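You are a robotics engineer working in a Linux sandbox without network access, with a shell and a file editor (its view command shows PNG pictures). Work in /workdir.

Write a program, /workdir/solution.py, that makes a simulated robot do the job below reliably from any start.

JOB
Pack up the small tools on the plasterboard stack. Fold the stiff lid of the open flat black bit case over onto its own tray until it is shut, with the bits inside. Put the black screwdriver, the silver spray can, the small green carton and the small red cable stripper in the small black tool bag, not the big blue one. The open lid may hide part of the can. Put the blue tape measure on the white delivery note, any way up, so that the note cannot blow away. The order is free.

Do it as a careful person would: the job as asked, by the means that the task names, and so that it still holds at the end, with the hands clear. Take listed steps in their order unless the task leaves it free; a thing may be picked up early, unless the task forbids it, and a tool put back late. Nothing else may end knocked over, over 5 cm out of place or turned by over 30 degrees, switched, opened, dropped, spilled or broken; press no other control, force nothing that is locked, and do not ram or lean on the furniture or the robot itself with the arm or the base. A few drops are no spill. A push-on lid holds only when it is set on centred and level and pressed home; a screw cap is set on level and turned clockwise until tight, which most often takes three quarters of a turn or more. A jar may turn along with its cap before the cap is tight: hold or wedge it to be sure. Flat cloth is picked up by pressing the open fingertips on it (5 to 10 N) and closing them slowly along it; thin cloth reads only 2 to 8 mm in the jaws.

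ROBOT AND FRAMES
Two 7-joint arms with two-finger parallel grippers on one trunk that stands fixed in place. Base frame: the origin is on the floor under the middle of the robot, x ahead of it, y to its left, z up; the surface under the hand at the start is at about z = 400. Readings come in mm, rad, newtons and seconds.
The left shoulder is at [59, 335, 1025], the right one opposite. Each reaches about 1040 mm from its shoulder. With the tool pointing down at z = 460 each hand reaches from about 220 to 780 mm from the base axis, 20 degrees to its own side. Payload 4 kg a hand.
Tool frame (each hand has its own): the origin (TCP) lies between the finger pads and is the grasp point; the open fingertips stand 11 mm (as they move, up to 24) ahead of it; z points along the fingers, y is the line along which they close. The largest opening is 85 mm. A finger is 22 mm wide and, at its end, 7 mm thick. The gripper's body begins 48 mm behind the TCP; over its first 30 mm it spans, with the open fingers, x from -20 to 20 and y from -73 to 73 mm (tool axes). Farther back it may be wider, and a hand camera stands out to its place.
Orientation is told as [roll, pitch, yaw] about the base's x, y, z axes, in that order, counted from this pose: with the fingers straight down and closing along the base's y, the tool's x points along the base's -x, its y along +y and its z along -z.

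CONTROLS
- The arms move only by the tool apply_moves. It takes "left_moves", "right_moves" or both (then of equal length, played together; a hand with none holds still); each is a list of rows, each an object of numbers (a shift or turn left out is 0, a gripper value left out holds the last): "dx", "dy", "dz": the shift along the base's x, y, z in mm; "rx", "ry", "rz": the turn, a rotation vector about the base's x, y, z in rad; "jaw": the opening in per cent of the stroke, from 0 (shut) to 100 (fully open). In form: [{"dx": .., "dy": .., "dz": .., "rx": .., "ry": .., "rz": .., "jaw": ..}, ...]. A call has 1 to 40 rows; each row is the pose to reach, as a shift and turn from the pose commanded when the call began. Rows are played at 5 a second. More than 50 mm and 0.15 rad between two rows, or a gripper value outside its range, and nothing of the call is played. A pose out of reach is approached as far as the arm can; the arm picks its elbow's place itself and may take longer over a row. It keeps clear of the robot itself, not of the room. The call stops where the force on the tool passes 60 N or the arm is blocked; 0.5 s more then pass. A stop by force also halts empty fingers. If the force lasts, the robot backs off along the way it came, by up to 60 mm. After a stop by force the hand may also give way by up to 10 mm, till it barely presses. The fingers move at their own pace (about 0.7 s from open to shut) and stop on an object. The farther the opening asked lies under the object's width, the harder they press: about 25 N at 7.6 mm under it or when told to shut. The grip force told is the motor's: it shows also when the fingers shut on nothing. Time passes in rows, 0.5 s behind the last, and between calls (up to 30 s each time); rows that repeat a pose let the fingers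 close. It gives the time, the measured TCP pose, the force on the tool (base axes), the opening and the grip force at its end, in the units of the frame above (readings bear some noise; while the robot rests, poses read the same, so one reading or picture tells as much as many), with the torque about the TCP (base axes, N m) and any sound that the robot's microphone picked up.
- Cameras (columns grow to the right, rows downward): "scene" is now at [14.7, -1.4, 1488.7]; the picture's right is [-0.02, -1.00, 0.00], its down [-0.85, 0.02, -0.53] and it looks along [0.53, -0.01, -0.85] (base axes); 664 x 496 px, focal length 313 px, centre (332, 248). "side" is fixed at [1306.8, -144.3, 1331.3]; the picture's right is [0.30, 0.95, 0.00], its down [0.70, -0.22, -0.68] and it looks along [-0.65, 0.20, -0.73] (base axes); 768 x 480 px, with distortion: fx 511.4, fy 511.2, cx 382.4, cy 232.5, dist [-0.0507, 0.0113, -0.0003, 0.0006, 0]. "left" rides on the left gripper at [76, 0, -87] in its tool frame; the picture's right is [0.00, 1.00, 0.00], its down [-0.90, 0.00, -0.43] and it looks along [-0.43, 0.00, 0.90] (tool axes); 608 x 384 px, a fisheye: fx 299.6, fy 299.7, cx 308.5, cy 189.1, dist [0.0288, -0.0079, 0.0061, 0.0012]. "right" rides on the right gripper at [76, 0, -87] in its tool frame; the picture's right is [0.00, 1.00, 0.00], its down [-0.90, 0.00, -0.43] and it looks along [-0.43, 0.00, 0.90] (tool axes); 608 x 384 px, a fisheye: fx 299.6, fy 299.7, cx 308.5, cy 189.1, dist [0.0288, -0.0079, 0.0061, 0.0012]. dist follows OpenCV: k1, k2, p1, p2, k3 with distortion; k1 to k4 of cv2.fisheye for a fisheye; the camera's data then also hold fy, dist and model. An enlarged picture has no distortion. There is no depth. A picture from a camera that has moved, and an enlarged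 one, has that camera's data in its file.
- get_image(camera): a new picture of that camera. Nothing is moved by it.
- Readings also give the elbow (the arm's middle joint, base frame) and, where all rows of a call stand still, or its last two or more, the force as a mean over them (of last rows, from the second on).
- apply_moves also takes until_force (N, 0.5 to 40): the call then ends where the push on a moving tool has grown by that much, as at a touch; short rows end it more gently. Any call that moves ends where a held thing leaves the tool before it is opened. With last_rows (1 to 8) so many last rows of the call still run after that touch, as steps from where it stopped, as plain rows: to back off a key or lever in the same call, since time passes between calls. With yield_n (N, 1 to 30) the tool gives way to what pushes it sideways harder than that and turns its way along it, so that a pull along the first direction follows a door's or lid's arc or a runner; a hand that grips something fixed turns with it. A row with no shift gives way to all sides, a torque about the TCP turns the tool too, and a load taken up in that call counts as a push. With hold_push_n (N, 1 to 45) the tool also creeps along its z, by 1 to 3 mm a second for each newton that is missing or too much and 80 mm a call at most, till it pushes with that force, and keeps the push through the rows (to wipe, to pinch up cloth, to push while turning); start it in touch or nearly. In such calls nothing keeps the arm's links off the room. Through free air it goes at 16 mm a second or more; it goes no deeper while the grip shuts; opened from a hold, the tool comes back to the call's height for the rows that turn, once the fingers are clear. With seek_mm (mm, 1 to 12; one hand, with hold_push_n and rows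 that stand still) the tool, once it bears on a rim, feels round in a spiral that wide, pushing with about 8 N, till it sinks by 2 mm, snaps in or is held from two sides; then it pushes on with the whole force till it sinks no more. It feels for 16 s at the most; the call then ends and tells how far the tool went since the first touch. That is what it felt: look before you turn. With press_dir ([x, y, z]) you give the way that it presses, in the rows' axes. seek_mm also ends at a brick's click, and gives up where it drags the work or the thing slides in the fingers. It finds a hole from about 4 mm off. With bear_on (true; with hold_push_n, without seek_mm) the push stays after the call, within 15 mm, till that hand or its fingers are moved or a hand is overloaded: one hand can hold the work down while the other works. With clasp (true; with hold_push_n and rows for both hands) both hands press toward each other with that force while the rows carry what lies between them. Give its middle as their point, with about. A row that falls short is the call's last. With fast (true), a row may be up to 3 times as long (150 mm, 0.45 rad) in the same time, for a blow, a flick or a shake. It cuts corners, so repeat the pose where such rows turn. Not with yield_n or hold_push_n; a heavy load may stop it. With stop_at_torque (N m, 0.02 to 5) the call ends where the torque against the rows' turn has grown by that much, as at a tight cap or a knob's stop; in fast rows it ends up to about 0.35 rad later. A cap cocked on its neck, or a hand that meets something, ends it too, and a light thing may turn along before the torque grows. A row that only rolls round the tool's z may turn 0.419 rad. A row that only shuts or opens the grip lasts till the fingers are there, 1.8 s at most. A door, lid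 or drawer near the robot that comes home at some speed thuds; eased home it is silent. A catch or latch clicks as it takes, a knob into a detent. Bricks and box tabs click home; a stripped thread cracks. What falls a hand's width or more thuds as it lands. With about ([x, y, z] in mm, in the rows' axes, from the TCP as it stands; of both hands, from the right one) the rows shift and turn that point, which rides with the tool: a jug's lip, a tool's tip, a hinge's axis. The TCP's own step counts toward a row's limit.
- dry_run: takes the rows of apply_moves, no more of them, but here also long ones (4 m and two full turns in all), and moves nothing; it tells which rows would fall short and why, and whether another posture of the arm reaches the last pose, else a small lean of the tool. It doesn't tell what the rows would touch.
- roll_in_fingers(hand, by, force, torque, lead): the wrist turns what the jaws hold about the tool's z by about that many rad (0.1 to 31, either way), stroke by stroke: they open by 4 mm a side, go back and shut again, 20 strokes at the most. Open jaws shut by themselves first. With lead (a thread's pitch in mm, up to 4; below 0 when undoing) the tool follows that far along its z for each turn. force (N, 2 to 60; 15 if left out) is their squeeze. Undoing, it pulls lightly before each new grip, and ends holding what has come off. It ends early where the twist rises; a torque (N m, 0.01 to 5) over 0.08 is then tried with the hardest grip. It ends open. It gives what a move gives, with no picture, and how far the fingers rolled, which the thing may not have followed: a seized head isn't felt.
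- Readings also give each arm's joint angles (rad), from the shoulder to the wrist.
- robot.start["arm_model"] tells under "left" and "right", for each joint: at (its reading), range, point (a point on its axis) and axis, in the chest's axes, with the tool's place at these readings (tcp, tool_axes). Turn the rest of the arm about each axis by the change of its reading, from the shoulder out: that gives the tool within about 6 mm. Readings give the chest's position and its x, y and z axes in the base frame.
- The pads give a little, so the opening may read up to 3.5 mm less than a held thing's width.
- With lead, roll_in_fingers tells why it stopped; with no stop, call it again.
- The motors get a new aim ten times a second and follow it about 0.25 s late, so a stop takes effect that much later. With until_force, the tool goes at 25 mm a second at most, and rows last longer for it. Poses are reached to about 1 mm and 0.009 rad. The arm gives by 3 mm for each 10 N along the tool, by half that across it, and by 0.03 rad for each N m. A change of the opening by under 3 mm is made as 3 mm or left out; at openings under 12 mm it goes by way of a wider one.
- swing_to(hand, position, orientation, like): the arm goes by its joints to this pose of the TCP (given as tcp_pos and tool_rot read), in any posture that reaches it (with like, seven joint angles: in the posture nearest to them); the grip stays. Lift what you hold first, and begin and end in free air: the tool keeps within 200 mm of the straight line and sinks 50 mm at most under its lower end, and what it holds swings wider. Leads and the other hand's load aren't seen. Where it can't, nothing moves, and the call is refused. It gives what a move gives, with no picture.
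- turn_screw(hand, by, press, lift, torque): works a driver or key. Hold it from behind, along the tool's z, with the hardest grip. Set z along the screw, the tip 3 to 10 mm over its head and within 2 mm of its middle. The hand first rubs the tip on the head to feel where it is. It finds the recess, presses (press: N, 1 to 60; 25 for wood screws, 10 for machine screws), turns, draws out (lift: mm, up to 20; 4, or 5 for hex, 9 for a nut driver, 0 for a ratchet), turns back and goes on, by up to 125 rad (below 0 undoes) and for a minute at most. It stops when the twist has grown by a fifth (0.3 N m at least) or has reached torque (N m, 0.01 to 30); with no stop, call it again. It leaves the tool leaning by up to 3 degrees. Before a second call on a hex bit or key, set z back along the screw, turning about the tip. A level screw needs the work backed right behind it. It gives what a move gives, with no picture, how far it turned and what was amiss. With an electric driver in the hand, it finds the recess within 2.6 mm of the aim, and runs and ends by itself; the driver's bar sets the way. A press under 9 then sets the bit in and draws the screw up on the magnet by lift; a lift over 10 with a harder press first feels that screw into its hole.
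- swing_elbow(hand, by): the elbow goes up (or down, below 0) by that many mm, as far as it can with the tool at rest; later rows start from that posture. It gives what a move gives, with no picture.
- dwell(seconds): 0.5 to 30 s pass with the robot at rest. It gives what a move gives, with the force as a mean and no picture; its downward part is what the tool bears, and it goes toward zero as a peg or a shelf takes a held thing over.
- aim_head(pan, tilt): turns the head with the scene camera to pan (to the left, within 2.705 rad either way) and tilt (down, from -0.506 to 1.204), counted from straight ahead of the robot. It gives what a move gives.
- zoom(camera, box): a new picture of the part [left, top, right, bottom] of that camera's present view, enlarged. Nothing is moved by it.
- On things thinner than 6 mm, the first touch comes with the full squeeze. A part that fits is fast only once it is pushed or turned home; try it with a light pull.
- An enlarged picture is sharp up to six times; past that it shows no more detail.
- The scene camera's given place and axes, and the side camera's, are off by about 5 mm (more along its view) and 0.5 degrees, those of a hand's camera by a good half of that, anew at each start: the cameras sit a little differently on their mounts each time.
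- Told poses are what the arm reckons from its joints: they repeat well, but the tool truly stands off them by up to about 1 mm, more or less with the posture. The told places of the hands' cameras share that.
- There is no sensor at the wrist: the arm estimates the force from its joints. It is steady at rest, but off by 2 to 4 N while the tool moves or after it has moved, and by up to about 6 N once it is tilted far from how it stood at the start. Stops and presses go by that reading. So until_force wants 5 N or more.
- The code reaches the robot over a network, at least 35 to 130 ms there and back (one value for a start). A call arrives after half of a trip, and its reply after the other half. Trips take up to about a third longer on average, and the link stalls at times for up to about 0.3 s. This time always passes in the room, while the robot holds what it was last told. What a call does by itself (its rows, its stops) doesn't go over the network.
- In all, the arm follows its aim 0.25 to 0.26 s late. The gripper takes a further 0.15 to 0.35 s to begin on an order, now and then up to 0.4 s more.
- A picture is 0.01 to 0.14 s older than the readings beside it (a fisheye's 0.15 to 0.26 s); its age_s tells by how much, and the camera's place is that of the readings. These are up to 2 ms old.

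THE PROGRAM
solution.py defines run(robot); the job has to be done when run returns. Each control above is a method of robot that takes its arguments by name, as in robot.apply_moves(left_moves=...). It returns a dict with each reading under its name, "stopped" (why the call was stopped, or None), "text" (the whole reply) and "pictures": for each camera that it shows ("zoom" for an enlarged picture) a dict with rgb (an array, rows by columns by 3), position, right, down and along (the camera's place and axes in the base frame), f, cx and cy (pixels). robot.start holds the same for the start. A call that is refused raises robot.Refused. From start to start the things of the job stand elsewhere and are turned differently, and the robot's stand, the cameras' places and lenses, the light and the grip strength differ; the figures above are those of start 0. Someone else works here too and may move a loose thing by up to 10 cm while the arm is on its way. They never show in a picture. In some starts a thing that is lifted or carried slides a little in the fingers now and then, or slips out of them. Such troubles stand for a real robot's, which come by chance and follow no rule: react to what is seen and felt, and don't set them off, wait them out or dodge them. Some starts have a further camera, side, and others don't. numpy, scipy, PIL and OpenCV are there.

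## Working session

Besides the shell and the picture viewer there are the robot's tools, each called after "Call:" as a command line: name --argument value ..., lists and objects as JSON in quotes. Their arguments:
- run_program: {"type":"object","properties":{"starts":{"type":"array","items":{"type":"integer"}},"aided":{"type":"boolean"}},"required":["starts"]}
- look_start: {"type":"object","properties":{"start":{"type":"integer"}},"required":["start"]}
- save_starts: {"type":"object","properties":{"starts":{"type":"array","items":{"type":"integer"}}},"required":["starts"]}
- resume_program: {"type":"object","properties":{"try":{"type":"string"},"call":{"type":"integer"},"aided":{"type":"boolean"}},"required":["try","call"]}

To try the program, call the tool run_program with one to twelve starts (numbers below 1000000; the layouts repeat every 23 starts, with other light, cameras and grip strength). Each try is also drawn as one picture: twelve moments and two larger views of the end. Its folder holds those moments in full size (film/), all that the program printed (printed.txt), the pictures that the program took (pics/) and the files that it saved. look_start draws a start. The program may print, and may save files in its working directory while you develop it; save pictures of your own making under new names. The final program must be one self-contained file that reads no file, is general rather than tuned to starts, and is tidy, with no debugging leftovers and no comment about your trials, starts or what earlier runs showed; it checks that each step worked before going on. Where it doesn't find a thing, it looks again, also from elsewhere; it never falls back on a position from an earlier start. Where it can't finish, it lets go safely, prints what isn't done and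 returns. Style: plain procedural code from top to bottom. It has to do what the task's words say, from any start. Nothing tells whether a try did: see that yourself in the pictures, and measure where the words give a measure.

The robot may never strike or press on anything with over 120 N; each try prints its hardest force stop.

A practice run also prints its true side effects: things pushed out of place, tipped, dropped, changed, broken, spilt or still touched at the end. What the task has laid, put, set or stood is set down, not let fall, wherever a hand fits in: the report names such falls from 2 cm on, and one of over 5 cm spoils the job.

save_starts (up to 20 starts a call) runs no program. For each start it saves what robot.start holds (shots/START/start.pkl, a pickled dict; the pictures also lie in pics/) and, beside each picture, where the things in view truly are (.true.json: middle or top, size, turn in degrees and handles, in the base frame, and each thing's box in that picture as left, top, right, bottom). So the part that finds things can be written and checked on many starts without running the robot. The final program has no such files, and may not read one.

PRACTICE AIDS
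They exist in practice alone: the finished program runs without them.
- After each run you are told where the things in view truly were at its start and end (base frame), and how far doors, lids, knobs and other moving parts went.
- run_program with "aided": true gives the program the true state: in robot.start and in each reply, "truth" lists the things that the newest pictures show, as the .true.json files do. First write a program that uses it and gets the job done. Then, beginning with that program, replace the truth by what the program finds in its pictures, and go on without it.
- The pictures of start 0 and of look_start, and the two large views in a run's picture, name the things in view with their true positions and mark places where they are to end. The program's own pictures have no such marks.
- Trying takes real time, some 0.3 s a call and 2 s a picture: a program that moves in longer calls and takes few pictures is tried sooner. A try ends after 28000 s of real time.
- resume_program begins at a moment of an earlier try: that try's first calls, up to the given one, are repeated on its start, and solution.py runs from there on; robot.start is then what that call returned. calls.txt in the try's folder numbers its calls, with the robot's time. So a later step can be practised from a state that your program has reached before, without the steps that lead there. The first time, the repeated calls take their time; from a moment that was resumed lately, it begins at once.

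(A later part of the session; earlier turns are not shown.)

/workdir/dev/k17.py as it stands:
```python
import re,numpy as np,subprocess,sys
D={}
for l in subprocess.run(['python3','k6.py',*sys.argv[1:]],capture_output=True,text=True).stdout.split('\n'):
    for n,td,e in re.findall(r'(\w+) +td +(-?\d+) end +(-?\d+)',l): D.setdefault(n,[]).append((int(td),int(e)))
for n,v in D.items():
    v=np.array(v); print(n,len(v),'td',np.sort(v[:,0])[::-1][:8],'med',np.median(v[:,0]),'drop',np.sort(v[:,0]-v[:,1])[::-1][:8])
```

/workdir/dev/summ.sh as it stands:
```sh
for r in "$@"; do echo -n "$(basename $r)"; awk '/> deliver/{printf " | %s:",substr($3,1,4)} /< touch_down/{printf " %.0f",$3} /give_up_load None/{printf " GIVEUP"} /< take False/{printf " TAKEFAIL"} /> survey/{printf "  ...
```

Call:
run_program --starts '[77,78,79,80,82,86,88,89,90,93,95,96]' --aided true

```text
start 77: the program ran to its end; ended at 575 s after 257 calls; force stops 0; side effects: none; picture: runs/023_start77/film.png
truly, at the start (base frame, mm): bit case lid middle [714.0, -178.0, 468.0], turned to 100.0 degrees (shut 0.0, open 110.0); flat screwdriver middle [558.0, 128.0, 415.0], turned 127.0 degrees; small tool bag top [854.0, 357.0, 421.0], turned -39.0 degrees; silicone spray can middle [879.0, -194.0, 426.0], turned -81.0 degrees; cable stripper middle [635.0, 163.0, 413.0], turned 136.0 degrees; panel pins box middle [343.0, -184.0, 420.0], turned -132.0 degrees; tape measure middle [411.0, -111.0, 433.0], turned 115.0 degrees; delivery note middle [509.0, -42.0, 400.0], its own corners [[419.0, -49.0, 400.0], [485.0, -130.0, 400.0], [600.0, -36.0, 400.0], [533.0, 45.0, 400.0]], 100% lying open
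truly, at the end (base frame, mm): bit case lid middle [676.0, -113.0, 419.0], turned to -0.0 degrees (shut 0.0, open 110.0); flat screwdriver middle [878.0, 354.0, 460.0], turned -19.0 degrees; small tool bag top [854.0, 357.0, 421.0], turned -39.0 degrees; silicone spray can middle [861.0, 412.0, 473.0], turned -105.0 degrees; cable stripper middle [858.0, 451.0, 436.0], turned 144.0 degrees; panel pins box middle [921.0, 327.0, 481.0], turned -24.0 degrees; tape measure middle [509.0, -41.0, 434.0], turned 130.0 degrees; delivery note middle [509.0, -42.0, 400.0], its own corners [[419.0, -49.0, 400.0], [485.0, -130.0, 400.0], [600.0, -36.0, 400.0], [533.0, 45.0, 400.0]], 100% lying open
truly, parts that move: bit case lid turns from 0 (shut) to 110 (open) degrees: 100 at the start, -0 to 101.5 on the way, -0 at the end

start 78: the program ran to its end; ended at 509 s after 212 calls; force stops 0; side effects: none; picture: runs/023_start78/film.png
truly, at the start (base frame, mm): bit case lid middle [714.0, -178.0, 468.0], turned to 100.0 degrees (shut 0.0, open 110.0); flat screwdriver middle [601.0, 106.0, 415.0], turned -45.0 degrees; small tool bag top [854.0, 357.0, 421.0], turned -39.0 degrees; silicone spray can middle [879.0, -194.0, 426.0], turned -81.0 degrees; cable stripper middle [773.0, 87.0, 413.0], turned 142.0 degrees; panel pins box middle [594.0, -239.0, 420.0], turned 124.0 degrees; tape measure middle [604.0, -420.0, 433.0], turned 157.0 degrees; delivery note middle [509.0, -42.0, 400.0], its own corners [[419.0, -49.0, 400.0], [485.0, -130.0, 400.0], [600.0, -36.0, 400.0], [533.0, 45.0, 400.0]], 100% lying open
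truly, at the end (base frame, mm): bit case lid middle [679.0, -110.0, 419.0], turned to -0.0 degrees (shut 0.0, open 110.0); flat screwdriver middle [919.0, 396.0, 449.0], turned -39.0 degrees; small tool bag top [854.0, 357.0, 421.0], turned -39.0 degrees; silicone spray can middle [812.0, 392.0, 465.0], turned -63.0 degrees; cable stripper middle [859.0, 338.0, 436.0], turned 146.0 degrees; panel pins box middle [909.0, 351.0, 476.0], turned 163.0 degrees; tape measure middle [510.0, -37.0, 434.0], turned 159.0 degrees; delivery note middle [509.0, -42.0, 400.0], its own corners [[419.0, -49.0, 400.0], [485.0, -130.0, 400.0], [600.0, -36.0, 400.0], [533.0, 45.0, 400.0]], 100% lying open
truly, parts that move: bit case lid turns from 0 (shut) to 110 (open) degrees: 100 at the start, -0 to 101.1 on the way, -0 at the end

start 79: the program ran to its end; ended at 487 s after 225 calls; force stops 0; side effects: none; picture: runs/023_start79/film.png
truly, at the start (base frame, mm): bit case lid middle [644.0, -178.0, 468.0], turned to 100.0 degrees (shut 0.0, open 110.0); flat screwdriver middle [496.0, 135.0, 415.0], turned -65.0 degrees; small tool bag top [784.0, 357.0, 421.0], turned -39.0 degrees; silicone spray can middle [808.0, -195.0, 426.0], turned -81.0 degrees; cable stripper middle [650.0, 161.0, 413.0], turned -138.0 degrees; panel pins box middle [349.0, -271.0, 420.0], turned 21.0 degrees; tape measure middle [479.0, -388.0, 433.0], turned -80.0 degrees; delivery note middle [438.0, -42.0, 400.0], its own corners [[348.0, -49.0, 400.0], [415.0, -130.0, 400.0], [529.0, -36.0, 400.0], [462.0, 45.0, 400.0]], 100% lying open
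truly, at the end (base frame, mm): bit case lid middle [603.0, -112.0, 419.0], turned to -0.0 degrees (shut 0.0, open 110.0); flat screwdriver middle [782.0, 370.0, 454.0], turned 116.0 degrees; small tool bag top [784.0, 357.0, 421.0], turned -39.0 degrees; silicone spray can middle [705.0, 376.0, 461.0], turned 29.0 degrees; cable stripper middle [831.0, 411.0, 436.0], turned 140.0 degrees; panel pins box middle [865.0, 329.0, 476.0], turned 127.0 degrees; tape measure middle [439.0, -37.0, 434.0], turned -51.0 degrees; delivery note middle [439.0, -42.0, 400.0], its own corners [[348.0, -49.0, 400.0], [415.0, -130.0, 400.0], [529.0, -36.0, 400.0], [462.0, 45.0, 400.0]], 100% lying open
truly, parts that move: bit case lid turns from 0 (shut) to 110 (open) degrees: 100 at the start, -0 to 101.6 on the way, -0 at the end

start 80: the program ran to its end; ended at 480 s after 227 calls; force stops 0; side effects: none; picture: runs/023_start80/film.png
truly, at the start (base frame, mm): bit case lid middle [679.0, -213.0, 468.0], turned to 100.0 degrees (shut 0.0, open 110.0); flat screwdriver middle [566.0, 71.0, 415.0], turned -45.0 degrees; small tool bag top [819.0, 322.0, 421.0], turned -39.0 degrees; silicone spray can middle [843.0, -230.0, 426.0], turned -81.0 degrees; cable stripper middle [719.0, 90.0, 413.0], turned 27.0 degrees; panel pins box middle [374.0, -244.0, 420.0], turned -51.0 degrees; tape measure middle [493.0, -215.0, 433.0], turned 128.0 degrees; delivery note middle [474.0, -78.0, 400.0], its own corners [[383.0, -84.0, 400.0], [450.0, -165.0, 400.0], [564.0, -71.0, 400.0], [498.0, 10.0, 400.0]], 100% lying open; driver bit middle [599.0, -171.0, 407.0], turned -57.0 degrees; driver bit middle [612.0, -155.0, 407.0], turned -62.0 degrees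; driver bit middle [640.0, -151.0, 407.0], turned -52.0 degrees; bit case middle [638.0, -150.0, 405.0], turned -147.0 degrees
truly, at the end (base frame, mm): bit case lid middle [640.0, -146.0, 419.0], turned to -0.0 degrees (shut 0.0, open 110.0); flat screwdriver middle [817.0, 308.0, 449.0], turned -44.0 degrees; small tool bag top [819.0, 322.0, 421.0], turned -39.0 degrees; silicone spray can middle [803.0, 361.0, 475.0], turned -128.0 degrees; cable stripper middle [873.0, 366.0, 436.0], turned -35.0 degrees; panel pins box middle [892.0, 283.0, 481.0], turned -18.0 degrees; tape measure middle [481.0, -82.0, 434.0], turned 130.0 degrees; delivery note middle [474.0, -78.0, 400.0], its own corners [[383.0, -84.0, 400.0], [450.0, -165.0, 400.0], [564.0, -71.0, 400.0], [498.0, 10.0, 400.0]], 100% lying open
truly, parts that move: bit case lid turns from 0 (shut) to 110 (open) degrees: 100 at the start, -0 to 101 on the way, -0 at the end

start 82: the program ran to its end; ended at 579 s after 253 calls; force stops 0; side effects: none; picture: runs/023_start82/film.png
truly, at the start (base frame, mm): bit case lid middle [679.0, -213.0, 468.0], turned to 100.0 degrees (shut 0.0, open 110.0); flat screwdriver middle [508.0, 94.0, 415.0], turned -144.0 degrees; small tool bag top [819.0, 322.0, 421.0], turned -39.0 degrees; silicone spray can middle [843.0, -230.0, 426.0], turned -81.0 degrees; cable stripper middle [740.0, 121.0, 413.0], turned -46.0 degrees; panel pins box middle [438.0, -316.0, 420.0], turned 54.0 degrees; tape measure middle [700.0, -370.0, 433.0], turned -136.0 degrees; delivery note middle [474.0, -78.0, 400.0], its own corners [[383.0, -84.0, 400.0], [450.0, -165.0, 400.0], [564.0, -71.0, 400.0], [498.0, 10.0, 400.0]], 100% lying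 open
truly, at the end (base frame, mm): bit case lid middle [637.0, -149.0, 419.0], turned to -0.0 degrees (shut 0.0, open 110.0); flat screwdriver middle [795.0, 313.0, 446.0], turned 161.0 degrees; small tool bag top [819.0, 322.0, 421.0], turned -39.0 degrees; silicone spray can middle [843.0, 383.0, 462.0], turned -127.0 degrees; cable stripper middle [790.0, 341.0, 448.0], turned -10.0 degrees; panel pins box middle [902.0, 276.0, 486.0], turned -41.0 degrees; tape measure middle [482.0, -83.0, 434.0], turned -81.0 degrees; delivery note middle [474.0, -78.0, 400.0], its own corners [[383.0, -84.0, 400.0], [450.0, -165.0, 400.0], [565.0, -71.0, 400.0], [498.0, 10.0, 400.0]], 100% lying open
truly, parts that move: bit case lid turns from 0 (shut) to 110 (open) degrees: 100 at the start, -0 to 101.5 on the way, -0 at the end

start 86: the program did not end by itself; ended at 325 s after 153 calls; force stops 0; side effects: none; picture: runs/023_start86/film.png
truly, at the start (base frame, mm): bit case lid middle [714.0, -178.0, 468.0], turned to 100.0 degrees (shut 0.0, open 110.0); flat screwdriver middle [601.0, 106.0, 415.0], turned -45.0 degrees; silicone spray can middle [879.0, -194.0, 426.0], turned -81.0 degrees; cable stripper middle [827.0, 87.0, 413.0], turned -24.0 degrees; panel pins box middle [406.0, -113.0, 420.0], turned -8.0 degrees; tape measure middle [528.0, -308.0, 433.0], turned 13.0 degrees; delivery note middle [509.0, -42.0, 400.0], its own corners [[419.0, -49.0, 400.0], [485.0, -130.0, 400.0], [600.0, -36.0, 400.0], [533.0, 45.0, 400.0]], 100% lying open; coiled wire offcut middle [696.0, 258.0, 402.0]; sheath scrap middle [712.0, 65.0, 403.0], turned -25.0 degrees
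truly, at the end (base frame, mm): bit case lid middle [682.0, -115.0, 419.0], turned to -0.0 degrees (shut 0.0, open 110.0); flat screwdriver middle [920.0, 392.0, 451.0], turned -34.0 degrees; small tool bag top [854.0, 357.0, 421.0], turned -39.0 degrees; silicone spray can middle [879.0, -194.0, 426.0], turned -81.0 degrees; cable stripper middle [894.0, 375.0, 461.0], turned -22.0 degrees; panel pins box middle [406.0, -113.0, 420.0], turned -8.0 degrees; tape measure middle [509.0, -48.0, 434.0], turned 10.0 degrees; delivery note middle [509.0, -42.0, 400.0], its own corners [[419.0, -49.0, 400.0], [485.0, -130.0, 400.0], [600.0, -36.0, 400.0], [533.0, 45.0, 400.0]], 100% lying open
truly, parts that move: bit case lid turns from 0 (shut) to 110 (open) degrees: 100 at the start, -0 to 102.6 on the way, -0 at the end

start 88: the program ran to its end; ended at 537 s after 245 calls; force stops 0; side effects: none; picture: runs/023_start88/film.png
truly, at the start (base frame, mm): bit case lid middle [679.0, -143.0, 468.0], turned to 100.0 degrees (shut 0.0, open 110.0); flat screwdriver middle [566.0, 142.0, 415.0], turned -45.0 degrees; small tool bag top [819.0, 393.0, 421.0], turned -39.0 degrees; silicone spray can middle [843.0, -159.0, 426.0], turned -81.0 degrees; cable stripper middle [781.0, 122.0, 413.0], turned -25.0 degrees; panel pins box middle [426.0, -138.0, 420.0], turned 42.0 degrees; tape measure middle [677.0, -255.0, 433.0], turned 0.0 degrees; delivery note middle [474.0, -7.0, 400.0], its own corners [[383.0, -13.0, 400.0], [450.0, -94.0, 400.0], [564.0, 0.0, 400.0], [498.0, 81.0, 400.0]], 100% lying open
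truly, at the end (base frame, mm): bit case lid middle [639.0, -72.0, 419.0], turned to -0.0 degrees (shut 0.0, open 110.0); flat screwdriver middle [798.0, 398.0, 437.0], turned 143.0 degrees; small tool bag top [819.0, 393.0, 421.0], turned -39.0 degrees; silicone spray can middle [784.0, 445.0, 474.0], turned -98.0 degrees; cable stripper middle [797.0, 413.0, 450.0], turned -28.0 degrees; panel pins box middle [839.0, 302.0, 461.0], turned 159.0 degrees; tape measure middle [476.0, 0.0, 434.0], turned 9.0 degrees; delivery note middle [473.0, -8.0, 400.0], its own corners [[383.0, -15.0, 400.0], [450.0, -96.0, 400.0], [564.0, -1.0, 400.0], [497.0, 79.0, 400.0]], 100% lying open
truly, parts that move: bit case lid turns from 0 (shut) to 110 (open) degrees: 100 at the start, -0 to 101.1 on the way, -0 at the end

start 89: the program ran to its end; ended at 585 s after 273 calls; force stops 0; side effects: none; picture: runs/023_start89/film.png
truly, at the start (base frame, mm): bit case lid middle [679.0, -143.0, 468.0], turned to 100.0 degrees (shut 0.0, open 110.0); flat screwdriver middle [564.0, 169.0, 415.0], turned -55.0 degrees; small tool bag top [819.0, 393.0, 421.0], turned -39.0 degrees; silicone spray can middle [843.0, -159.0, 426.0], turned -81.0 degrees; cable stripper middle [696.0, 180.0, 413.0], turned -91.0 degrees; panel pins box middle [483.0, -344.0, 420.0], turned 65.0 degrees; tape measure middle [576.0, -368.0, 433.0], turned -142.0 degrees; delivery note middle [474.0, -7.0, 400.0], its own corners [[383.0, -13.0, 400.0], [450.0, -94.0, 400.0], [564.0, 0.0, 400.0], [498.0, 81.0, 400.0]], 100% lying open; driver bit middle [599.0, -101.0, 407.0], turned -57.0 degrees; driver bit middle [612.0, -85.0, 407.0], turned -62.0 degrees; driver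 bit middle [640.0, -81.0, 407.0], turned -52.0 degrees
truly, at the end (base frame, mm): bit case lid middle [640.0, -73.0, 419.0], turned to -0.0 degrees (shut 0.0, open 110.0); flat screwdriver middle [796.0, 385.0, 447.0], turned 159.0 degrees; small tool bag top [819.0, 393.0, 421.0], turned -39.0 degrees; silicone spray can middle [792.0, 438.0, 474.0], turned -128.0 degrees; cable stripper middle [777.0, 419.0, 441.0], turned -37.0 degrees; panel pins box middle [851.0, 287.0, 454.0], turned 141.0 degrees; tape measure middle [479.0, -4.0, 434.0], turned -142.0 degrees; delivery note middle [474.0, -7.0, 400.0], its own corners [[383.0, -13.0, 400.0], [450.0, -94.0, 400.0], [564.0, -1.0, 400.0], [498.0, 81.0, 400.0]], 100% lying open
truly, parts that move: bit case lid turns from 0 (shut) to 110 (open) degrees: 100 at the start, -0 to 101.5 on the way, -0 at the end

start 90: the program ran to its end; ended at 504 s after 235 calls; force stops 0; side effects: none; picture: runs/023_start90/film.png
truly, at the start (base frame, mm): bit case lid middle [679.0, -72.0, 468.0], turned to 100.0 degrees (shut 0.0, open 110.0); flat screwdriver middle [542.0, 213.0, 415.0], turned 142.0 degrees; small tool bag top [819.0, 463.0, 421.0], turned -39.0 degrees; silicone spray can middle [843.0, -89.0, 426.0], turned -81.0 degrees; cable stripper middle [772.0, 202.0, 413.0], turned -56.0 degrees; panel pins box middle [556.0, -133.0, 420.0], turned 101.0 degrees; tape measure middle [394.0, -115.0, 433.0], turned 102.0 degrees; delivery note middle [474.0, 64.0, 400.0], its own corners [[383.0, 57.0, 400.0], [450.0, -24.0, 400.0], [564.0, 70.0, 400.0], [498.0, 151.0, 400.0]], 100% lying open
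truly, at the end (base frame, mm): bit case lid middle [638.0, 0.0, 419.0], turned to -0.0 degrees (shut 0.0, open 110.0); flat screwdriver middle [795.0, 467.0, 441.0], turned 150.0 degrees; small tool bag top [819.0, 463.0, 421.0], turned -39.0 degrees; silicone spray can middle [853.0, 516.0, 461.0], turned -128.0 degrees; cable stripper middle [797.0, 488.0, 452.0], turned -17.0 degrees; panel pins box middle [879.0, 431.0, 476.0], turned 161.0 degrees; tape measure middle [474.0, 63.0, 433.0], turned 99.0 degrees; delivery note middle [474.0, 64.0, 400.0], its own corners [[383.0, 57.0, 400.0], [450.0, -24.0, 400.0], [564.0, 70.0, 400.0], [498.0, 151.0, 400.0]], 100% lying open
truly, parts that move: bit case lid turns from 0 (shut) to 110 (open) degrees: 100 at the start, -0 to 101.3 on the way, -0 at the end; socket set box left catch turns from 0 (shut) to 70 (open) degrees: 0 at the start, 0 to 0 on the way, 0 at the end

start 93: the program ran to its end; ended at 483 s after 220 calls; force stops 0; side effects: none; picture: runs/023_start93/film.png
truly, at the start (base frame, mm): bit case lid middle [679.0, -143.0, 468.0], turned to 100.0 degrees (shut 0.0, open 110.0); flat screwdriver middle [508.0, 130.0, 415.0], turned 142.0 degrees; small tool bag top [819.0, 393.0, 421.0], turned -39.0 degrees; silicone spray can middle [843.0, -159.0, 426.0], turned -81.0 degrees; cable stripper middle [716.0, 205.0, 413.0], turned -25.0 degrees; panel pins box middle [311.0, -45.0, 420.0], turned -78.0 degrees; tape measure middle [700.0, -213.0, 433.0], turned -35.0 degrees; delivery note middle [474.0, -7.0, 400.0], its own corners [[383.0, -13.0, 400.0], [450.0, -94.0, 400.0], [564.0, 0.0, 400.0], [498.0, 81.0, 400.0]], 100% lying open
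truly, at the end (base frame, mm): bit case lid middle [641.0, -77.0, 419.0], turned to -0.0 degrees (shut 0.0, open 110.0); flat screwdriver middle [794.0, 388.0, 446.0], turned 155.0 degrees; small tool bag top [819.0, 393.0, 421.0], turned -39.0 degrees; silicone spray can middle [795.0, 436.0, 474.0], turned -130.0 degrees; cable stripper middle [775.0, 422.0, 441.0], turned -40.0 degrees; panel pins box middle [857.0, 292.0, 460.0], turned -45.0 degrees; tape measure middle [473.0, -11.0, 434.0], turned -51.0 degrees; delivery note middle [474.0, -7.0, 400.0], its own corners [[383.0, -13.0, 400.0], [450.0, -94.0, 400.0], [564.0, 0.0, 400.0], [498.0, 81.0, 400.0]], 100% lying open
truly, parts that move: bit case lid turns from 0 (shut) to 110 (open) degrees: 100 at the start, -0 to 101.4 on the way, -0 at the end

start 95: the program ran to its end; ended at 516 s after 233 calls; force stops 0; side effects: cable stripper was let fall 3 cm into its place; picture: runs/023_start95/film.png
truly, at the start (base frame, mm): bit case lid middle [714.0, -178.0, 468.0], turned to 100.0 degrees (shut 0.0, open 110.0); flat screwdriver middle [601.0, 106.0, 415.0], turned -45.0 degrees; small tool bag top [854.0, 357.0, 421.0], turned -39.0 degrees; silicone spray can middle [879.0, -194.0, 426.0], turned -81.0 degrees; cable stripper middle [768.0, 139.0, 413.0], turned 13.0 degrees; panel pins box middle [349.0, -208.0, 420.0], turned 166.0 degrees; tape measure middle [651.0, -337.0, 433.0], turned -82.0 degrees; delivery note middle [509.0, -42.0, 400.0], its own corners [[419.0, -49.0, 400.0], [485.0, -130.0, 400.0], [600.0, -36.0, 400.0], [533.0, 45.0, 400.0]], 100% lying open
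truly, at the end (base frame, mm): bit case lid middle [676.0, -111.0, 419.0], turned to -0.0 degrees (shut 0.0, open 110.0); flat screwdriver middle [864.0, 359.0, 454.0], turned -28.0 degrees; small tool bag top [854.0, 357.0, 421.0], turned -39.0 degrees; silicone spray can middle [844.0, 434.0, 471.0], turned -110.0 degrees; cable stripper middle [908.0, 404.0, 436.0], turned -36.0 degrees; panel pins box middle [925.0, 357.0, 470.0], turned -32.0 degrees; tape measure middle [508.0, -46.0, 433.0], turned -81.0 degrees; delivery note middle [509.0, -42.0, 400.0], its own corners [[419.0, -49.0, 400.0], [485.0, -130.0, 400.0], [600.0, -36.0, 400.0], [533.0, 45.0, 400.0]], 100% lying open
truly, parts that move: bit case lid turns from 0 (shut) to 110 (open) degrees: 100 at the start, -0 to 101.1 on the way, -0 at the end

start 96: the program ran to its end; ended at 540 s after 249 calls; force stops 0; side effects: none; picture: runs/023_start96/film.png
truly, at the start (base frame, mm): bit case lid middle [644.0, -178.0, 468.0], turned to 100.0 degrees (shut 0.0, open 110.0); flat screwdriver middle [530.0, 106.0, 415.0], turned -45.0 degrees; small tool bag top [784.0, 357.0, 421.0], turned -39.0 degrees; silicone spray can middle [808.0, -195.0, 426.0], turned -81.0 degrees; cable stripper middle [724.0, 64.0, 413.0], turned -73.0 degrees; panel pins box middle [373.0, -206.0, 420.0], turned 120.0 degrees; tape measure middle [493.0, -256.0, 433.0], turned -127.0 degrees; delivery note middle [438.0, -42.0, 400.0], its own corners [[348.0, -49.0, 400.0], [415.0, -130.0, 400.0], [529.0, -36.0, 400.0], [462.0, 45.0, 400.0]], 100% lying open
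truly, at the end (base frame, mm): bit case lid middle [602.0, -112.0, 419.0], turned to -0.0 degrees (shut 0.0, open 110.0); flat screwdriver middle [765.0, 363.0, 434.0], turned 146.0 degrees; small tool bag top [784.0, 357.0, 421.0], turned -39.0 degrees; silicone spray can middle [710.0, 376.0, 461.0], turned 167.0 degrees; cable stripper middle [808.0, 365.0, 461.0], turned -31.0 degrees; panel pins box middle [819.0, 284.0, 466.0], turned 157.0 degrees; tape measure middle [440.0, -40.0, 434.0], turned -141.0 degrees; delivery note middle [438.0, -42.0, 400.0], its own corners [[348.0, -49.0, 400.0], [415.0, -130.0, 400.0], [529.0, -36.0, 400.0], [462.0, 45.0, 400.0]], 100% lying open
truly, parts that move: bit case lid turns from 0 (shut) to 110 (open) degrees: 100 at the start, -0 to 101.5 on the way, -0 at the end
```

```bash
cd /workdir; ls -la runs/023_start86; cat runs/023_start86/printed.txt | tail; tail -5 runs/023_start86/calls.txt | cut -c1-200; tail -22 runs/023_start86/log.txt | cut -c1-200; free -m; dmesg 2>/dev/null | tail -3; bash dev/summ.sh runs/023*; cd dev; python3 k17.py '023*'
```

```text
total 1708
drwxr-xr-x   4 agent agent    4096 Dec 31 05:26 .
drwxr-xr-x 114 agent agent    4096 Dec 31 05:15 ..
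-rw-r--r--   1 agent agent    3329 Jan  1  1970 calls.txt
drwxr-xr-x   2 agent agent    4096 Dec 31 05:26 film
-rw-r--r--   1 agent agent 1695082 Jan  1  1970 film.png
-rw-r--r--   1 agent agent   20938 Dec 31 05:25 log.txt
drwxr-xr-x   2 agent agent    4096 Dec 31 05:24 pics
-rw-r--r--   1 agent agent       0 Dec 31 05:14 printed.txt
-rw-r--r--   1 agent agent     106 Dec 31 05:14 solution.py
149 316.6 s apply_moves
150 316.7 s get_image
151 319.1 s apply_moves
152 319.2 s get_image
153 325.1 s apply_moves
       #139 297s apply left n=24 [300.0, 600.0, 950.0] w 85.2 0.1 F [0.3, 0.2, 0.4] J [-0.1, 0.3, 1.0, 1.9, -0.3, 1.0, 0.4]
       #140 300s apply right n=14 [446.0, -220.0, 868.0] w 85.2 0.1 F [0.0, -2.0, 0.6] J [0.4, 0.4, 0.1, 2.0, 0.0, 0.6, -0.4]
       #142 302s apply right n=7 [610.0, -172.0, 861.0] w 85.2 0.1 F [-1.8, -2.0, -0.6] J [0.5, 0.6, 0.2, 1.7, 0.1, 0.5, -0.5]
       #144 305s apply right n=8 [772.0, -293.0, 860.0] w 85.2 0.0 F [-0.4, -0.9, -0.7] J [0.1, 0.9, 0.1, 1.1, 0.0, 0.8, -0.1]
       #146 310s apply right n=20 [300.0, -600.0, 951.0] w 85.2 0.1 F [1.0, -0.2, -0.8] J [-0.6, 0.2, 0.4, 1.9, -0.1, 1.0, 0.1]
       #147 314s apply left n=16 [472.0, 159.0, 866.0] w 85.2 0.1 F [-1.5, -1.5, 0.1] J [0.8, 0.5, 0.6, 1.9, -0.4, 0.7, 0.0]
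       #149 317s apply left n=7 [628.0, 88.0, 862.0] w 85.2 0.0 F [-0.9, -1.5, 1.3] J [0.8, 0.8, 0.6, 1.6, -0.4, 0.6, -0.1]
       #151 319s apply left n=8 [803.0, 187.0, 860.0] w 85.2 0.1 F [-1.8, -0.8, -0.1] J [0.4, 1.0, 0.5, 0.9, -0.5, 0.9, 0.1]
       #153 325s apply left n=22 [300.0, 600.0, 951.0] w 85.2 0.0 F [-0.8, -0.8, -0.7] J [-0.1, 0.3, 0.9, 1.9, -0.3, 1.0, 0.3]
    < survey None cpu 1.4
    find bag [26, 27, 28, 29, 30, 31] (array([859.25, 358.96,   2.39]), 0, np.float64(0.3)) true (array([855.  , 357.  ,  -0.68]), 0) 3.5s
    find big bag [26, 27, 28, 29, 30, 31] (array([ 938.34, -505.03,    0.8 ]), 0, np.float64(0.27)) true (array([ 934.2 , -498.6 ,    0.84]), 0) 1.9s
    find spool [26, 27, 28, 29, 30, 31] (array([945.61, -97.68,   0.05]), 0, np.float64(0.35)) true (array([943.39, -93.43,  -0.79]), 0) 0.7s
    find case [26, 27, 28, 29, 30, 31] (array([ 682.59, -120.09,    2.14]), 6, np.float64(0.4)) true (array([ 683.25, -116.38,    2.12]), 6) 6.4s
    find note [26, 27, 28, 29, 30, 31] (array([509.93, -46.99,   0.69]), 0, np.float64(0.5)) true (array([509.  , -42.  ,   0.69]), 0) 0.9s
    find carton [26, 27, 28, 29, 30, 31] (array([ 405.48, -119.87,    3.02]), 0, np.float64(0.48)) true (array([ 406.  , -113.  ,   -0.14]), 0) 1.1s
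    find tape [26, 27, 28, 29, 30, 31] (array([509.67, -51.82,   0.19]), 0, np.float64(0.51)) true (array([509.  , -48.  ,   0.17]), 0) 1.4s
    find can [26, 27, 28, 29, 30, 31] (array([ 878.86, -190.16,    3.39]), 0, np.float64(0.25)) true (array([ 879.  , -194.  ,   -2.98]), 0) 2.8s
 < take_stock None cpu 20.1
 > deliver can
    > take can
       > choose_plan
               total        used        free      shared  buff/cache   available
Mem:            3984         370        3211          13         634        3614
Swap:              0           0           0
023_start77 S case:True | tape: 1 | scre: 34 28 | stri: 32 50 42 33 S | can: -1 GIVEUP S 45 40 | cart: 52 S case:True | tape:
023_start78 S case:True | tape: 1 | scre: 25 28 | stri: 27 36 27 S | can: 0 32 | cart: 43 S case:True | tape:
023_start79 S case:True | tape: 1 | scre: 36 30 16 | stri: 41 30 40 40 41 31 S | can: 0 38 | cart: 38 S case:True | tape:
023_start80 S case:True | tape: 1 | scre: 30 26 | stri: 41 28 43 42 32 S | can: -0 33 | cart: 41 47 43 S case:True | tape:
023_start82 S case:True | tape: 1 | scre: 31 21 | stri: 33 34 35 35 S | can: -0 48 43 38 | cart: 2 48 S case:True | tape:
023_start86 S case:True | tape: 1 | scre: 25 29 | stri: 36 37 S | can:
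023_start88 S case:True | tape: 0 | scre: 27 22 36 23 | stri: 35 35 31 32 35 S | can: -0 TAKEFAIL 38 | cart: 41 35 S case:True | tape:
023_start89 S case:True | tape: S 1 | scre: 28 21 | stri: 32 26 32 39 24 S | can: -0 24 | cart: 0 52 49 S case:True | tape:
023_start90 S case:True | tape: 1 | scre: 28 35 26 | stri: 33 33 29 S | can: 1 45 47 46 | cart: 43 63 43 S case:True | tape:
023_start93 S case:True | tape: 1 | scre: 28 19 | stri: 32 28 35 35 26 S | can: 0 28 | cart: 42 41 S case:True | tape:
023_start95 S case:True | tape: 0 | scre: 27 23 | stri: 31 47 35 S | can: -0 38 | cart: 2 44 S case:True | tape:
023_start96 S case:True | tape: 1 | scre: 31 19 | stri: 44 34 38 33 31 42 30 S | can: 1 27 | cart: 41 41 48 51 42 S case:True | tape:
scre 11 td [28 28 26 26 23 23 21 21] med 23.0 drop [23 22 21 16 14 11 11  9]
can 11 td [46 40 38 38 38 38 33 32] med 38.0 drop [32 24 23 14 14 14 13 11]
stri 11 td [35 35 35 33 32 31 30 29] med 31.0 drop [33 31 30 29 25 21 19 19]
cart 11 td [52 49 48 44 43 43 43 42] med 43.0 drop [36 22 17 15 15 12  8  8]
```

```bash
cd /workdir/dev; ls; cat k19.py; wc -l p*.py; cat p3_plan.py
```

```text
__pycache__
base.py
build.py
c1.py
c10.py
c2.py
c3.py
c4.py
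c5.py
c6.py
c7.py
c8.py
c9.py
carve.py
data.py
e1.py
e10.py
e11.py
e12.py
e13.py
e14.py
e15.py
e16.py
e17.py
e18.py
e19.py
e2.py
e20.py
e21.py
e22.py
e23.py
e24.py
e3.py
e4.py
e5.py
e6.py
e7.py
e8.py
e9.py
ed.py
ev.py
fe.py
fit.py
fit2.py
k0.py
k1.py
k10.py
k11.py
k12.py
k13.py
k14.py
k15.py
k16.py
k17.py
k18.py
k19.py
k2.py
k3.py
k4.py
k5.py
k6.py
k7.py
k8.py
k9.py
lg.sh
lg2.sh
motion.py
offplan.py
old
ov.py
p0_head.py
p1_motion.py
p2_vision.py
p3_plan.py
p4_task.py
pe.py
prog.py
sheet.py
sol_wrap.py
summ.sh
t1.py
truthy.py
v1.py
v2.py
v3.py
v4.py
v5.py
wrap.py
"peak memory and cpu of the steps"
from data import *
from prog import *
import tracemalloc,time,offplan,resource
R=load('023_start77'); shots=R['shots'][:6]; del R
job=offplan.job_for(8); job['parked']={'left','right'}; job.update(unconfirmed=[],lid=LID_UP,centre=shots[0]['centre'])
tracemalloc.start()
def m(name,f):
    tracemalloc.reset_peak(); t=time.process_time(); r=f(); c,p=tracemalloc.get_traced_memory(); print(f'{name:12} now {c/1e6:.0f} peak {p/1e6:.0f} MB  cpu {time.process_time()-t:.1f}'); return r
job['views']=m('prepare',lambda:[prepare(x['picture'],x['balls'],x['centre']) for x in shots]); m('map',lambda:map_board(job))
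for n in ('bag','case','can'): m('find '+n,lambda:find(job,n,job['views']))
job['packed']=np.random.default_rng(0).uniform(0,50,(90,3))
for n in ('can','carton','screwdriver'): P=m('plan '+n,lambda:plans_for(job,job['things'][n])); print([round(float(p['cost']),2) for p in P[:4]],P[0]['relay'] is not None and P[0]['relay'][0])
print('rss',resource.getrusage(0).ru_maxrss/1e3)
   135 p0_head.py
   230 p1_motion.py
   308 p2_vision.py
   376 p3_plan.py
   286 p4_task.py
     7 pe.py
  1335 prog.py
  2677 total
# ---------------------------------------------------------------- looking about

def survey(job, height=860.0):
    """Pictures of the work area from both hands."""
    ahead = np.arctan2(job["centre"][1], job["centre"][0])
    job["views"] = []
    for hand, side in (("right", -1), ("left", 1)):
        if job["things"]:
            make_room_for(job, hand)
        for out, aside, pitch in ((460, 190, 0.12), (620, 130, 0.35), (790, 240, 0.35)):
            pose = np.r_[placed([out, aside * side, height - TABLE], [0, 0, ahead]), ahead, pitch, 0]
            play(job, hand, empty_route(job, hand, pose), opening=85)
            job["views"].append(look(job, hand))
        park(job, hand)
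    map_board(job)


def take_stock(job):
    """A new survey, and from it the places of all things that are not in the bag yet."""
    survey(job)
    for name in SEARCH:
        if name not in job["done"] & set(TO_PACK):
            thing = find(job, name, job["views"], job["things"].pop(name, None))
            job["things"].update({name: thing} if thing else {})


def locate(job, name):
    """Makes sure that a thing's place is known: it is looked for in the last survey, then in new ones from other heights."""
    for height in (None, 860.0, 790.0):
        if name not in job["things"] and height:
            survey(job, height)
        if name not in job["things"] and job["views"]:
            thing = find(job, name, job["views"])
            job["things"].update({name: thing} if thing else {})
    return name in job["things"]


def look_again(job, hand, name):
    """Renews the place of a known thing with a hand's camera, or drops it if it is not seen. Gives how far it was off."""
    before = job["things"].pop(name)
    thing = find(job, name, [look(job, hand)], before)
    if thing is None:
        return np.inf
    job["things"][name] = thing
    return apart(thing, before)


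def check_on(job, hand, name):
    set_jaws(job, hand, 85)
    look_again(job, hand, name)


def forget(job, name):
    job["things"].pop(name, None)
    job["views"] = []


# ---------------------------------------------------------------- planning holds and places

def holds_for(thing):
    """Tool poses in the thing's own frame, and how little each is liked."""
    name, (_, width, height) = thing["name"], size_of(thing)
    level = {"can": 26, "screwdriver": 15.5, "stripper": 20, "tape": max(height - 22, height / 2)}.get(name, height - 11)
    tip = tip_length(width)
    holds, dislike = [], []
    for heading, (rank, along), pitch in itertools.product((0, np.pi), enumerate(HOLD_PLACES[name]), PITCHES):
        fingers = axes_of([0, 0, 0, heading, pitch, 0])[:, 2]
        back = max(tip - 13, tip + (3 + 11 * abs(np.sin(pitch)) - level) / np.cos(pitch))
        holds.append(np.r_[[along, 0, level] - back * fingers, heading, pitch, 0])
        dislike.append(0.25 * rank + pitch ** 2)
    return np.array(holds), np.array(dislike)


def leaning(thing, holds, lean):
    """The holds with the hand leant to one side, and raised if need be to clear the table."""
    leant, balls = holds + [0, 0, 0, 0, 0, lean], hand_balls(open_for(thing))
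    leant[:, 2] += np.maximum(2 + balls[:, 3] - balls_at(leant, balls)[..., 2], 0).max(1)
    return leant


def open_for(thing):
    return min(85, size_of(thing)[1] + 28)


def hold_poses(holds, spots):
    spots = np.asarray(spots, float)[..., None, :]
    place = placed(holds[..., :3], spots)
    return np.concatenate([place, holds[..., 3:] + spots[..., 2:] * [1, 0, 0]], -1)


def load_balls(thing, hold):
    balls = shape_balls(thing)
    return np.c_[(balls[:, :3] - hold[:3]) @ axes_of(hold), balls[:, 3]]


def crowding(gap):
    return np.where(gap < -2, np.inf, np.maximum(22 - gap, 0) ** 2 / 100)


def cheapest(plans):
    return sorted((plan for plan in plans if plan["cost"] < np.inf), key=lambda plan: plan["cost"])[:24]


def hold_costs(job, hand, thing, holds, spots):
    """The cost of each hold (last axis) with the thing at each spot."""
    poses = hold_poses(holds, spots)
    cost = strain(job, hand, poses)
    possible = np.isfinite(cost)
    if possible.any():
        balls = hand_balls(open_for(thing))
        gap = clearance(balls_at(poses[possible], balls), balls[:, 3], prisms(job, thing["name"]))
        cost[possible] += crowding(gap)
    return cost


def bag_places(job, hand, thing, hold, count):
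    """The best poses, as (cost, pose), in which a held thing would lie on the bag's floor."""
    bag = job["things"]["bag"]["spot"]
    if np.linalg.norm(bag[:2] - job["shoulder"][hand][:2]) > 900:
        return []
    load = load_balls(thing, hold)
    balls = np.vstack([load, hand_balls(size_of(thing)[1]), hand_balls(size_of(thing)[1] + 12)])
    turns = np.array([[0, 0, 0, end + skew, hold[4], roll] for end in (0, np.pi)
                      for skew in np.radians([-24, -12, 0, 12, 24]) for roll in np.radians(np.arange(-24, 25, 4))])
    turns[:, 2] = BAG_FLOOR - (balls_at(turns, load)[..., 2] - load[:, 3]).min(1)
    points = balls_at(turns, balls)
    over = np.maximum(points[..., 2] + 12 - BAG_RIM, 0)
    reach = np.where(over < balls[:, 3], np.sqrt(np.maximum(balls[:, 3] ** 2 - over ** 2, 0)), -np.inf)[..., None]
    low, high = (points[..., :2] - reach).min(1), (points[..., :2] + reach).max(1)
    grid = np.array(list(itertools.product(range(-90, 91, 10), range(-45, 46, 5))), float)
    gaps = BAG_ROOM - np.maximum(high[:, None] + grid, -low[:, None] - grid)
    which, where = np.nonzero(gaps.min(-1) > 3)
    if not len(which):
        return []
    local = turns[which] + np.c_[grid[where], np.zeros((len(where), 4))]
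    poses = np.c_[placed(local[:, :3] - TABLE * UP, bag), local[:, 3:] + [bag[2], 0, 0]]
    footprint = local[:, None, :2] + points[which, :len(load), :2]
    cost = strain(job, hand, poses + [0, 0, 12, 0, 0, 0])
    cost += (np.maximum([16, 11] - gaps[which, where], 0) ** 2).sum(-1) / 25
    cost += 3 * local[:, 5] ** 2 + np.sin(local[:, 3]) ** 2 + (pile_height(job, footprint).max(1) / 27) ** 3
    cost += 1 - np.minimum(np.abs(footprint.mean(1)) / [60, 30], 1).mean(-1)
    if thing["name"] in BAG_ENDS:
        beyond = footprint[..., 0].mean(1) * np.sign(unit(bag[2])[:2] @ (bag[:2] - job["shoulder"][hand][:2]))
        cost += 25 * np.maximum(1 - beyond / BAG_ENDS[thing["name"]], 0) ** 2
    best = []
    while len(best) < count and cost.min() < (best[0][0] + 25 if best else np.inf):
        i = cost.argmin()
        best.append((cost[i], unwound(job, hand, poses[i])))
        cost[np.linalg.norm((local[:, :2] - local[i, :2]) / [40, 22], axis=1) < 1] = np.inf
        cost[np.abs(local[:, 3] - local[i, 3]) > 1] = np.inf
    return best


def pile_height(job, points):
    """How high above the bag's floor the packed things may lie at points in the bag's frame."""
    cells = np.stack(np.meshgrid(np.arange(-140, 141, 5), np.arange(-90, 91, 5), indexing="ij"), -1)
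    distance = np.linalg.norm(cells[..., None, :] - job["packed"][:, :2], axis=-1)
    heights = (job["packed"][:, 2] * np.clip((45 - distance) / 25, 0, 1)).max(-1, initial=0)
    index = np.rint((points + [140, 90]) / 5).astype(int)
    return heights[index[..., 0], index[..., 1]]


def note_spots(job):
    note = job["things"]["note"]["spot"]
    return np.array([[*note[:2], note[2] + turn] for turn in np.arange(12) * np.pi / 6])


def goal_costs(job, hand, thing, holds):
    """What it costs to bring the thing to its goal with each hold; in the bag, spare places count too."""
    if thing["name"] == "tape":
        return hold_costs(job, hand, thing, holds, note_spots(job)).min(0)
    costs = np.full((len(holds), 3), np.inf)
    for row, hold in zip(costs, holds):
        places = bag_places(job, hand, thing, hold, 3)
        row[:len(places)] = [cost for cost, _ in places]
    return np.minimum(costs, costs[:, :1] + 14) @ [0.5, 0.3, 0.2]


def spot_costs(job, thing, spots):
    """How poor spots are for a thing to lie at: close to what stands on the board, or not on bare board."""
    balls = shape_balls(thing)
    points = placed(balls[:, :3], spots[:, None])
    obstacles = list(prisms(job, thing["name"]))
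    if "note" in job["things"]:
        obstacles.append(np.r_[job["things"]["note"]["spot"], 50, 28, 0, TABLE + 50])
    gap, room = clearance(points, balls[:, 3], obstacles), on_map(job["room"], points)
    return (np.maximum(60 - gap, 0) / 30 + np.maximum(20 - gap, 0) / 2 + 10 * (room < 3).mean(1)
            + 5 * np.maximum(1 - room.min(1) / 25, 0) ** 2 + on_map(job["off board"], points).max(1))


def free_spots(job, thing):
    """The best spots, with their costs, within reach of both arms where a thing can be laid down for a while."""
    cells = MAP_CELLS[::4, ::4][job["room"][::4, ::4] > 12]
    far = np.max([np.linalg.norm((cells - job["shoulder"][hand])[:, :2], axis=1) for hand in HANDS], axis=0)
    spots = np.array([[x, y, yaw] for x, y, _ in cells[(far < 900) & (cells[:, 0] > 250)]
                      for yaw in HALF_TURN]).reshape(-1, 3)
    cost = spot_costs(job, thing, spots)
    best = np.argsort(cost)[:400]
    return np.vstack([spots[best], spots[best] + np.pi * UP]), np.tile(cost[best], 2)


def plans_for(job, thing):
    """Ways to take a thing, the best first: straight to its goal, or to a spot from where the goal can be reached."""
    holds, dislike = holds_for(thing)
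    finish = {hand: goal_costs(job, hand, thing, holds) for hand in HANDS}
    takes = []
    for hand, lean in itertools.product(HANDS, LEANS):
        leant = leaning(thing, holds, lean)
        grasps = unwound(job, hand, hold_poses(leant, thing["spot"]))
        costs = hold_costs(job, hand, thing, leant, thing["spot"]) + dislike + effort(job, hand, grasps)
        costs += abs(lean) * (6 if thing["name"] in ("can", "screwdriver") else 14)
        takes += [(i, costs[i], {"hand": hand, "hold": holds[i], "grasp": grasps[i]}) for i in np.flatnonzero(costs < np.inf)]
    plans = [dict(take, cost=cost + finish[take["hand"]][i], relay=None) for i, cost, take in takes]
    if takes and min(plan["cost"] for plan in plans) > 6:
        spots, rough = free_spots(job, thing)
        there = {hand: hold_costs(job, hand, thing, holds, spots) for hand in HANDS}
        onward = 4 + rough + np.minimum(*((there[hand] + dislike + finish[hand]).min(1) for hand in HANDS))
        for i, cost, take in takes:
            costs = cost + there[take["hand"]][:, i] + onward
            plans.append(dict(take, cost=costs.min(initial=np.inf), relay=spots[np.argsort(costs)[:6]]))
    return cheapest(plans)


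def way_out(job, thing, hold, grasp):
    """Poses that lift a thing off the table, first drawing it out from under anything that overhangs it."""
    balls = load_balls(thing, hold)
    options = []
    for slide, sign in itertools.product((0, 20, 40, 60, 80), (-1, 1)):
        end = shifted(grasp, sign * slide * unit(grasp[3]) + 7 * UP)
        gap = clearance(balls_at(end, balls), balls[:, 3], prisms(job, thing["name"]))
        options.append((slide / 8 - min(gap, 2) * 3, end))
    end = min(options, key=lambda option: option[0])[1]
    return [shifted(grasp, 7 * UP), end, shifted(end, 20 * UP)]


def goal_poses(job, thing, plan):
    """Poses, the best first, in which the planned hold sets the thing down."""
    hand, hold = plan["hand"], plan["hold"]
    if plan["relay"] is None and thing["name"] != "tape":
        return [pose for _, pose in bag_places(job, hand, thing, hold, 6)]
    spots = note_spots(job) if plan["relay"] is None else plan["relay"]
    poses = unwound(job, hand, hold_poses(hold[None], spots)[:, 0])
    cost = hold_costs(job, hand, thing, hold[None], spots)[:, 0]
    if plan["relay"] is None:
        cost += 0.2 * np.abs(wrap(spots[:, 2] - thing["spot"][2]))
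    else:
        cost += np.arange(len(spots))
    return [poses[i] for i in np.argsort(cost)[:4] if np.isfinite(cost[i])]


def carrying_balls(thing, hold):
    return np.vstack([load_balls(thing, hold), hand_balls(size_of(thing)[1])])


def choose_plan(job, thing):
    """The best plan that has not failed yet and that the arm can follow, from where it stands to the release."""
    for plan in plans_for(job, thing):
        hand, hold, grasp = plan["hand"], plan["hold"], plan["grasp"]
        if any((np.abs(grasp - missed) < [4, 4, 4, 0.1, 0.1, 0.1]).all() for missed in job["missed"]):
            continue
        make_room_for(job, hand)
        approach = empty_route(job, hand, shifted(grasp, 100 * UP))
        out = way_out(job, thing, hold, grasp)
        taking = np.vstack([approach, line_through([approach[-1], grasp, *out])])
        if not in_reach(job, hand, taking):
            continue
        for goal in goal_poses(job, thing, plan)[:2]:
            carry = route(job, hand, out[-1], goal, carrying_balls(thing, hold), CARRY_MARGIN)
            if in_reach(job, hand, np.vstack([taking, carry, line_through([carry[-1], shifted(goal, 10 * UP)])])):
                close = np.r_[grasp[:2], TABLE + size_of(thing)[2] + 30, grasp[3:]]
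                return dict(plan, approach=approach, close=close, opening=open_for(thing))
    return None


def lid_points(case, angles, radius, off):
    """Points that ride with the lid, so far from its hinge and so far off its inner side."""
    return placed(np.c_[radius * np.cos(angles) - off * np.sin(angles) - HINGE_BACK, 0 * angles,
                        radius * np.sin(angles) + off * np.cos(angles) + HINGE_HEIGHT], case["spot"])


def lid_folds(case):
    """Paths on which the jaws hold the lid's edge and turn with it. They bear on the hinge, so that the tray stays put."""
    for end, side, pitch in itertools.product((42, 54), (-1, 1), np.radians([-30, -15, 0, 15, 30])):
        angles = np.radians(np.linspace(LID_ANGLES[case["rest"]], end, 16))
        radii = LID_LENGTH - 8 - np.minimum(np.arange(16), 2)
        turns = np.c_[np.full((16, 2), [case["spot"][2] + side * np.pi / 2, pitch]), side * (np.pi / 2 - angles)]
        yield np.c_[lid_points(case, angles, radii, LID_THICKNESS / 2), turns], end / 6 - 7 + 3 * pitch ** 2, 55


def fingertip_paths(tips, headings):
    """Paths, with the hand leant every way, on which shut fingertips pass through some points."""
    leans = np.radians([-30, -15, 0, 15, 30])
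    for heading, pitch, roll in itertools.product(headings, leans, leans):
        pose = np.r_[0, 0, 0, heading, pitch, roll]
        yield pose + np.c_[tips - 14 * axes_of(pose)[:, 2], 0 * tips], 6 * (pitch ** 2 + roll ** 2), 0


def choose_path(job, name, ways):
    """Of some (path, cost, opening) ways to work on a thing, the best that has room and that an arm can follow."""
    plans, obstacles = [], prisms(job, name)
    for hand, (path, cost, opening) in itertools.product(HANDS, ways):
        path, balls = path + unwound(job, hand, path[0]) - path[0], hand_balls(opening)
        cost += strain(job, hand, path).max() + effort(job, hand, path[0])
        if cost < np.inf:
            cost += crowding(clearance(balls_at(path, balls), balls[:, 3], obstacles).min())
        close = shifted(path[0], -55 * axes_of(path[0])[:, 2] if opening else 30 * UP)
        plans.append({"cost": cost, "hand": hand, "path": path, "close": close, "opening": opening})
    for plan in cheapest(plans):
        make_room_for(job, plan["hand"])
        approach = empty_route(job, plan["hand"], shifted(plan["close"], 70 * UP))
        if in_reach(job, plan["hand"], np.vstack([approach, plan["close"], plan["path"]])):
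            return dict(plan, approach=approach)
    return None


def choose_fold(job, case):
    return choose_path(job, "case", lid_folds(case))


def choose_push(job, case):
    angles = np.radians(np.arange(max(LID_ANGLES[case["rest"]], 42) + 16, 5, -4))
    tips = lid_points(case, angles, 96, LID_THICKNESS + 11)
    return choose_path(job, "case", fingertip_paths(tips, case["spot"][2] + np.array([0, np.pi])))


def choose_drag(job, thing):
    """A path that draws a thing, by its top, to where it can be taken."""
    shifts = np.array([length * unit(angle) for length in (50, 80) for angle in np.arange(16) * np.pi / 8])
    spots, holds = thing["spot"] + shifts, holds_for(thing)[0]
    cost = np.minimum(*(hold_costs(job, hand, thing, holds, spots).min(1).clip(0, 30) for hand in HANDS))
    cost += spot_costs(job, thing, spots) + spot_costs(job, thing, spots - shifts / 2).clip(0, 20)
    top = placed([HOLD_PLACES[thing["name"]][0], 0, size_of(thing)[2] + 14], thing["spot"])
    tips = np.linspace(top, top + shifts[cost.argmin()], 10)
    return choose_path(job, thing["name"], fingertip_paths(tips, np.arange(8) * np.pi / 4))


def choose_plan_or_drag(job, thing):
    return choose_plan(job, thing) or choose_drag(job, thing)


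def reach_for(job, name, planner):
    """Brings a hand to just short of a thing, looking at it from high up and from close by. Gives the plan, or None."""
    off, looked_closely = np.inf, False
    for attempt in range(8):
        thing = job["things"][name]
        plan = planner(job, thing)
        if plan is None:
            if len(job["parked"]) == 2:
                return None
            park_both(job)
            continue
        hand, hover = plan["hand"], plan["approach"][-1]
        away = hover - pose_now(job, hand)
        there = np.linalg.norm(away[:3]) < 40 and np.linalg.norm(away[3:]) < 0.45
        if not there and not play(job, hand, plan["approach"], opening=85):
            off = np.inf
        going_in = off < 25 and (there or attempt > 1)
        if going_in:
            set_jaws(job, hand, plan["opening"])
            move(job, hand, hover, plan["close"])
            steady = looked_closely and off < 8 or look_again(job, hand, name) < 8
            job["things"][name] = thing
            if steady:
                job["views"], job["heard"] = [], ""
                return plan
            move(job, hand, hover)
        if opening_now(job, hand) < 80:
            set_jaws(job, hand, 85)
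        off, looked_closely = look_again(job, hand, name), going_in
        if name not in job["things"]:
            job["unconfirmed"].append(thing)
            break
    forget(job, name)
    return None
```

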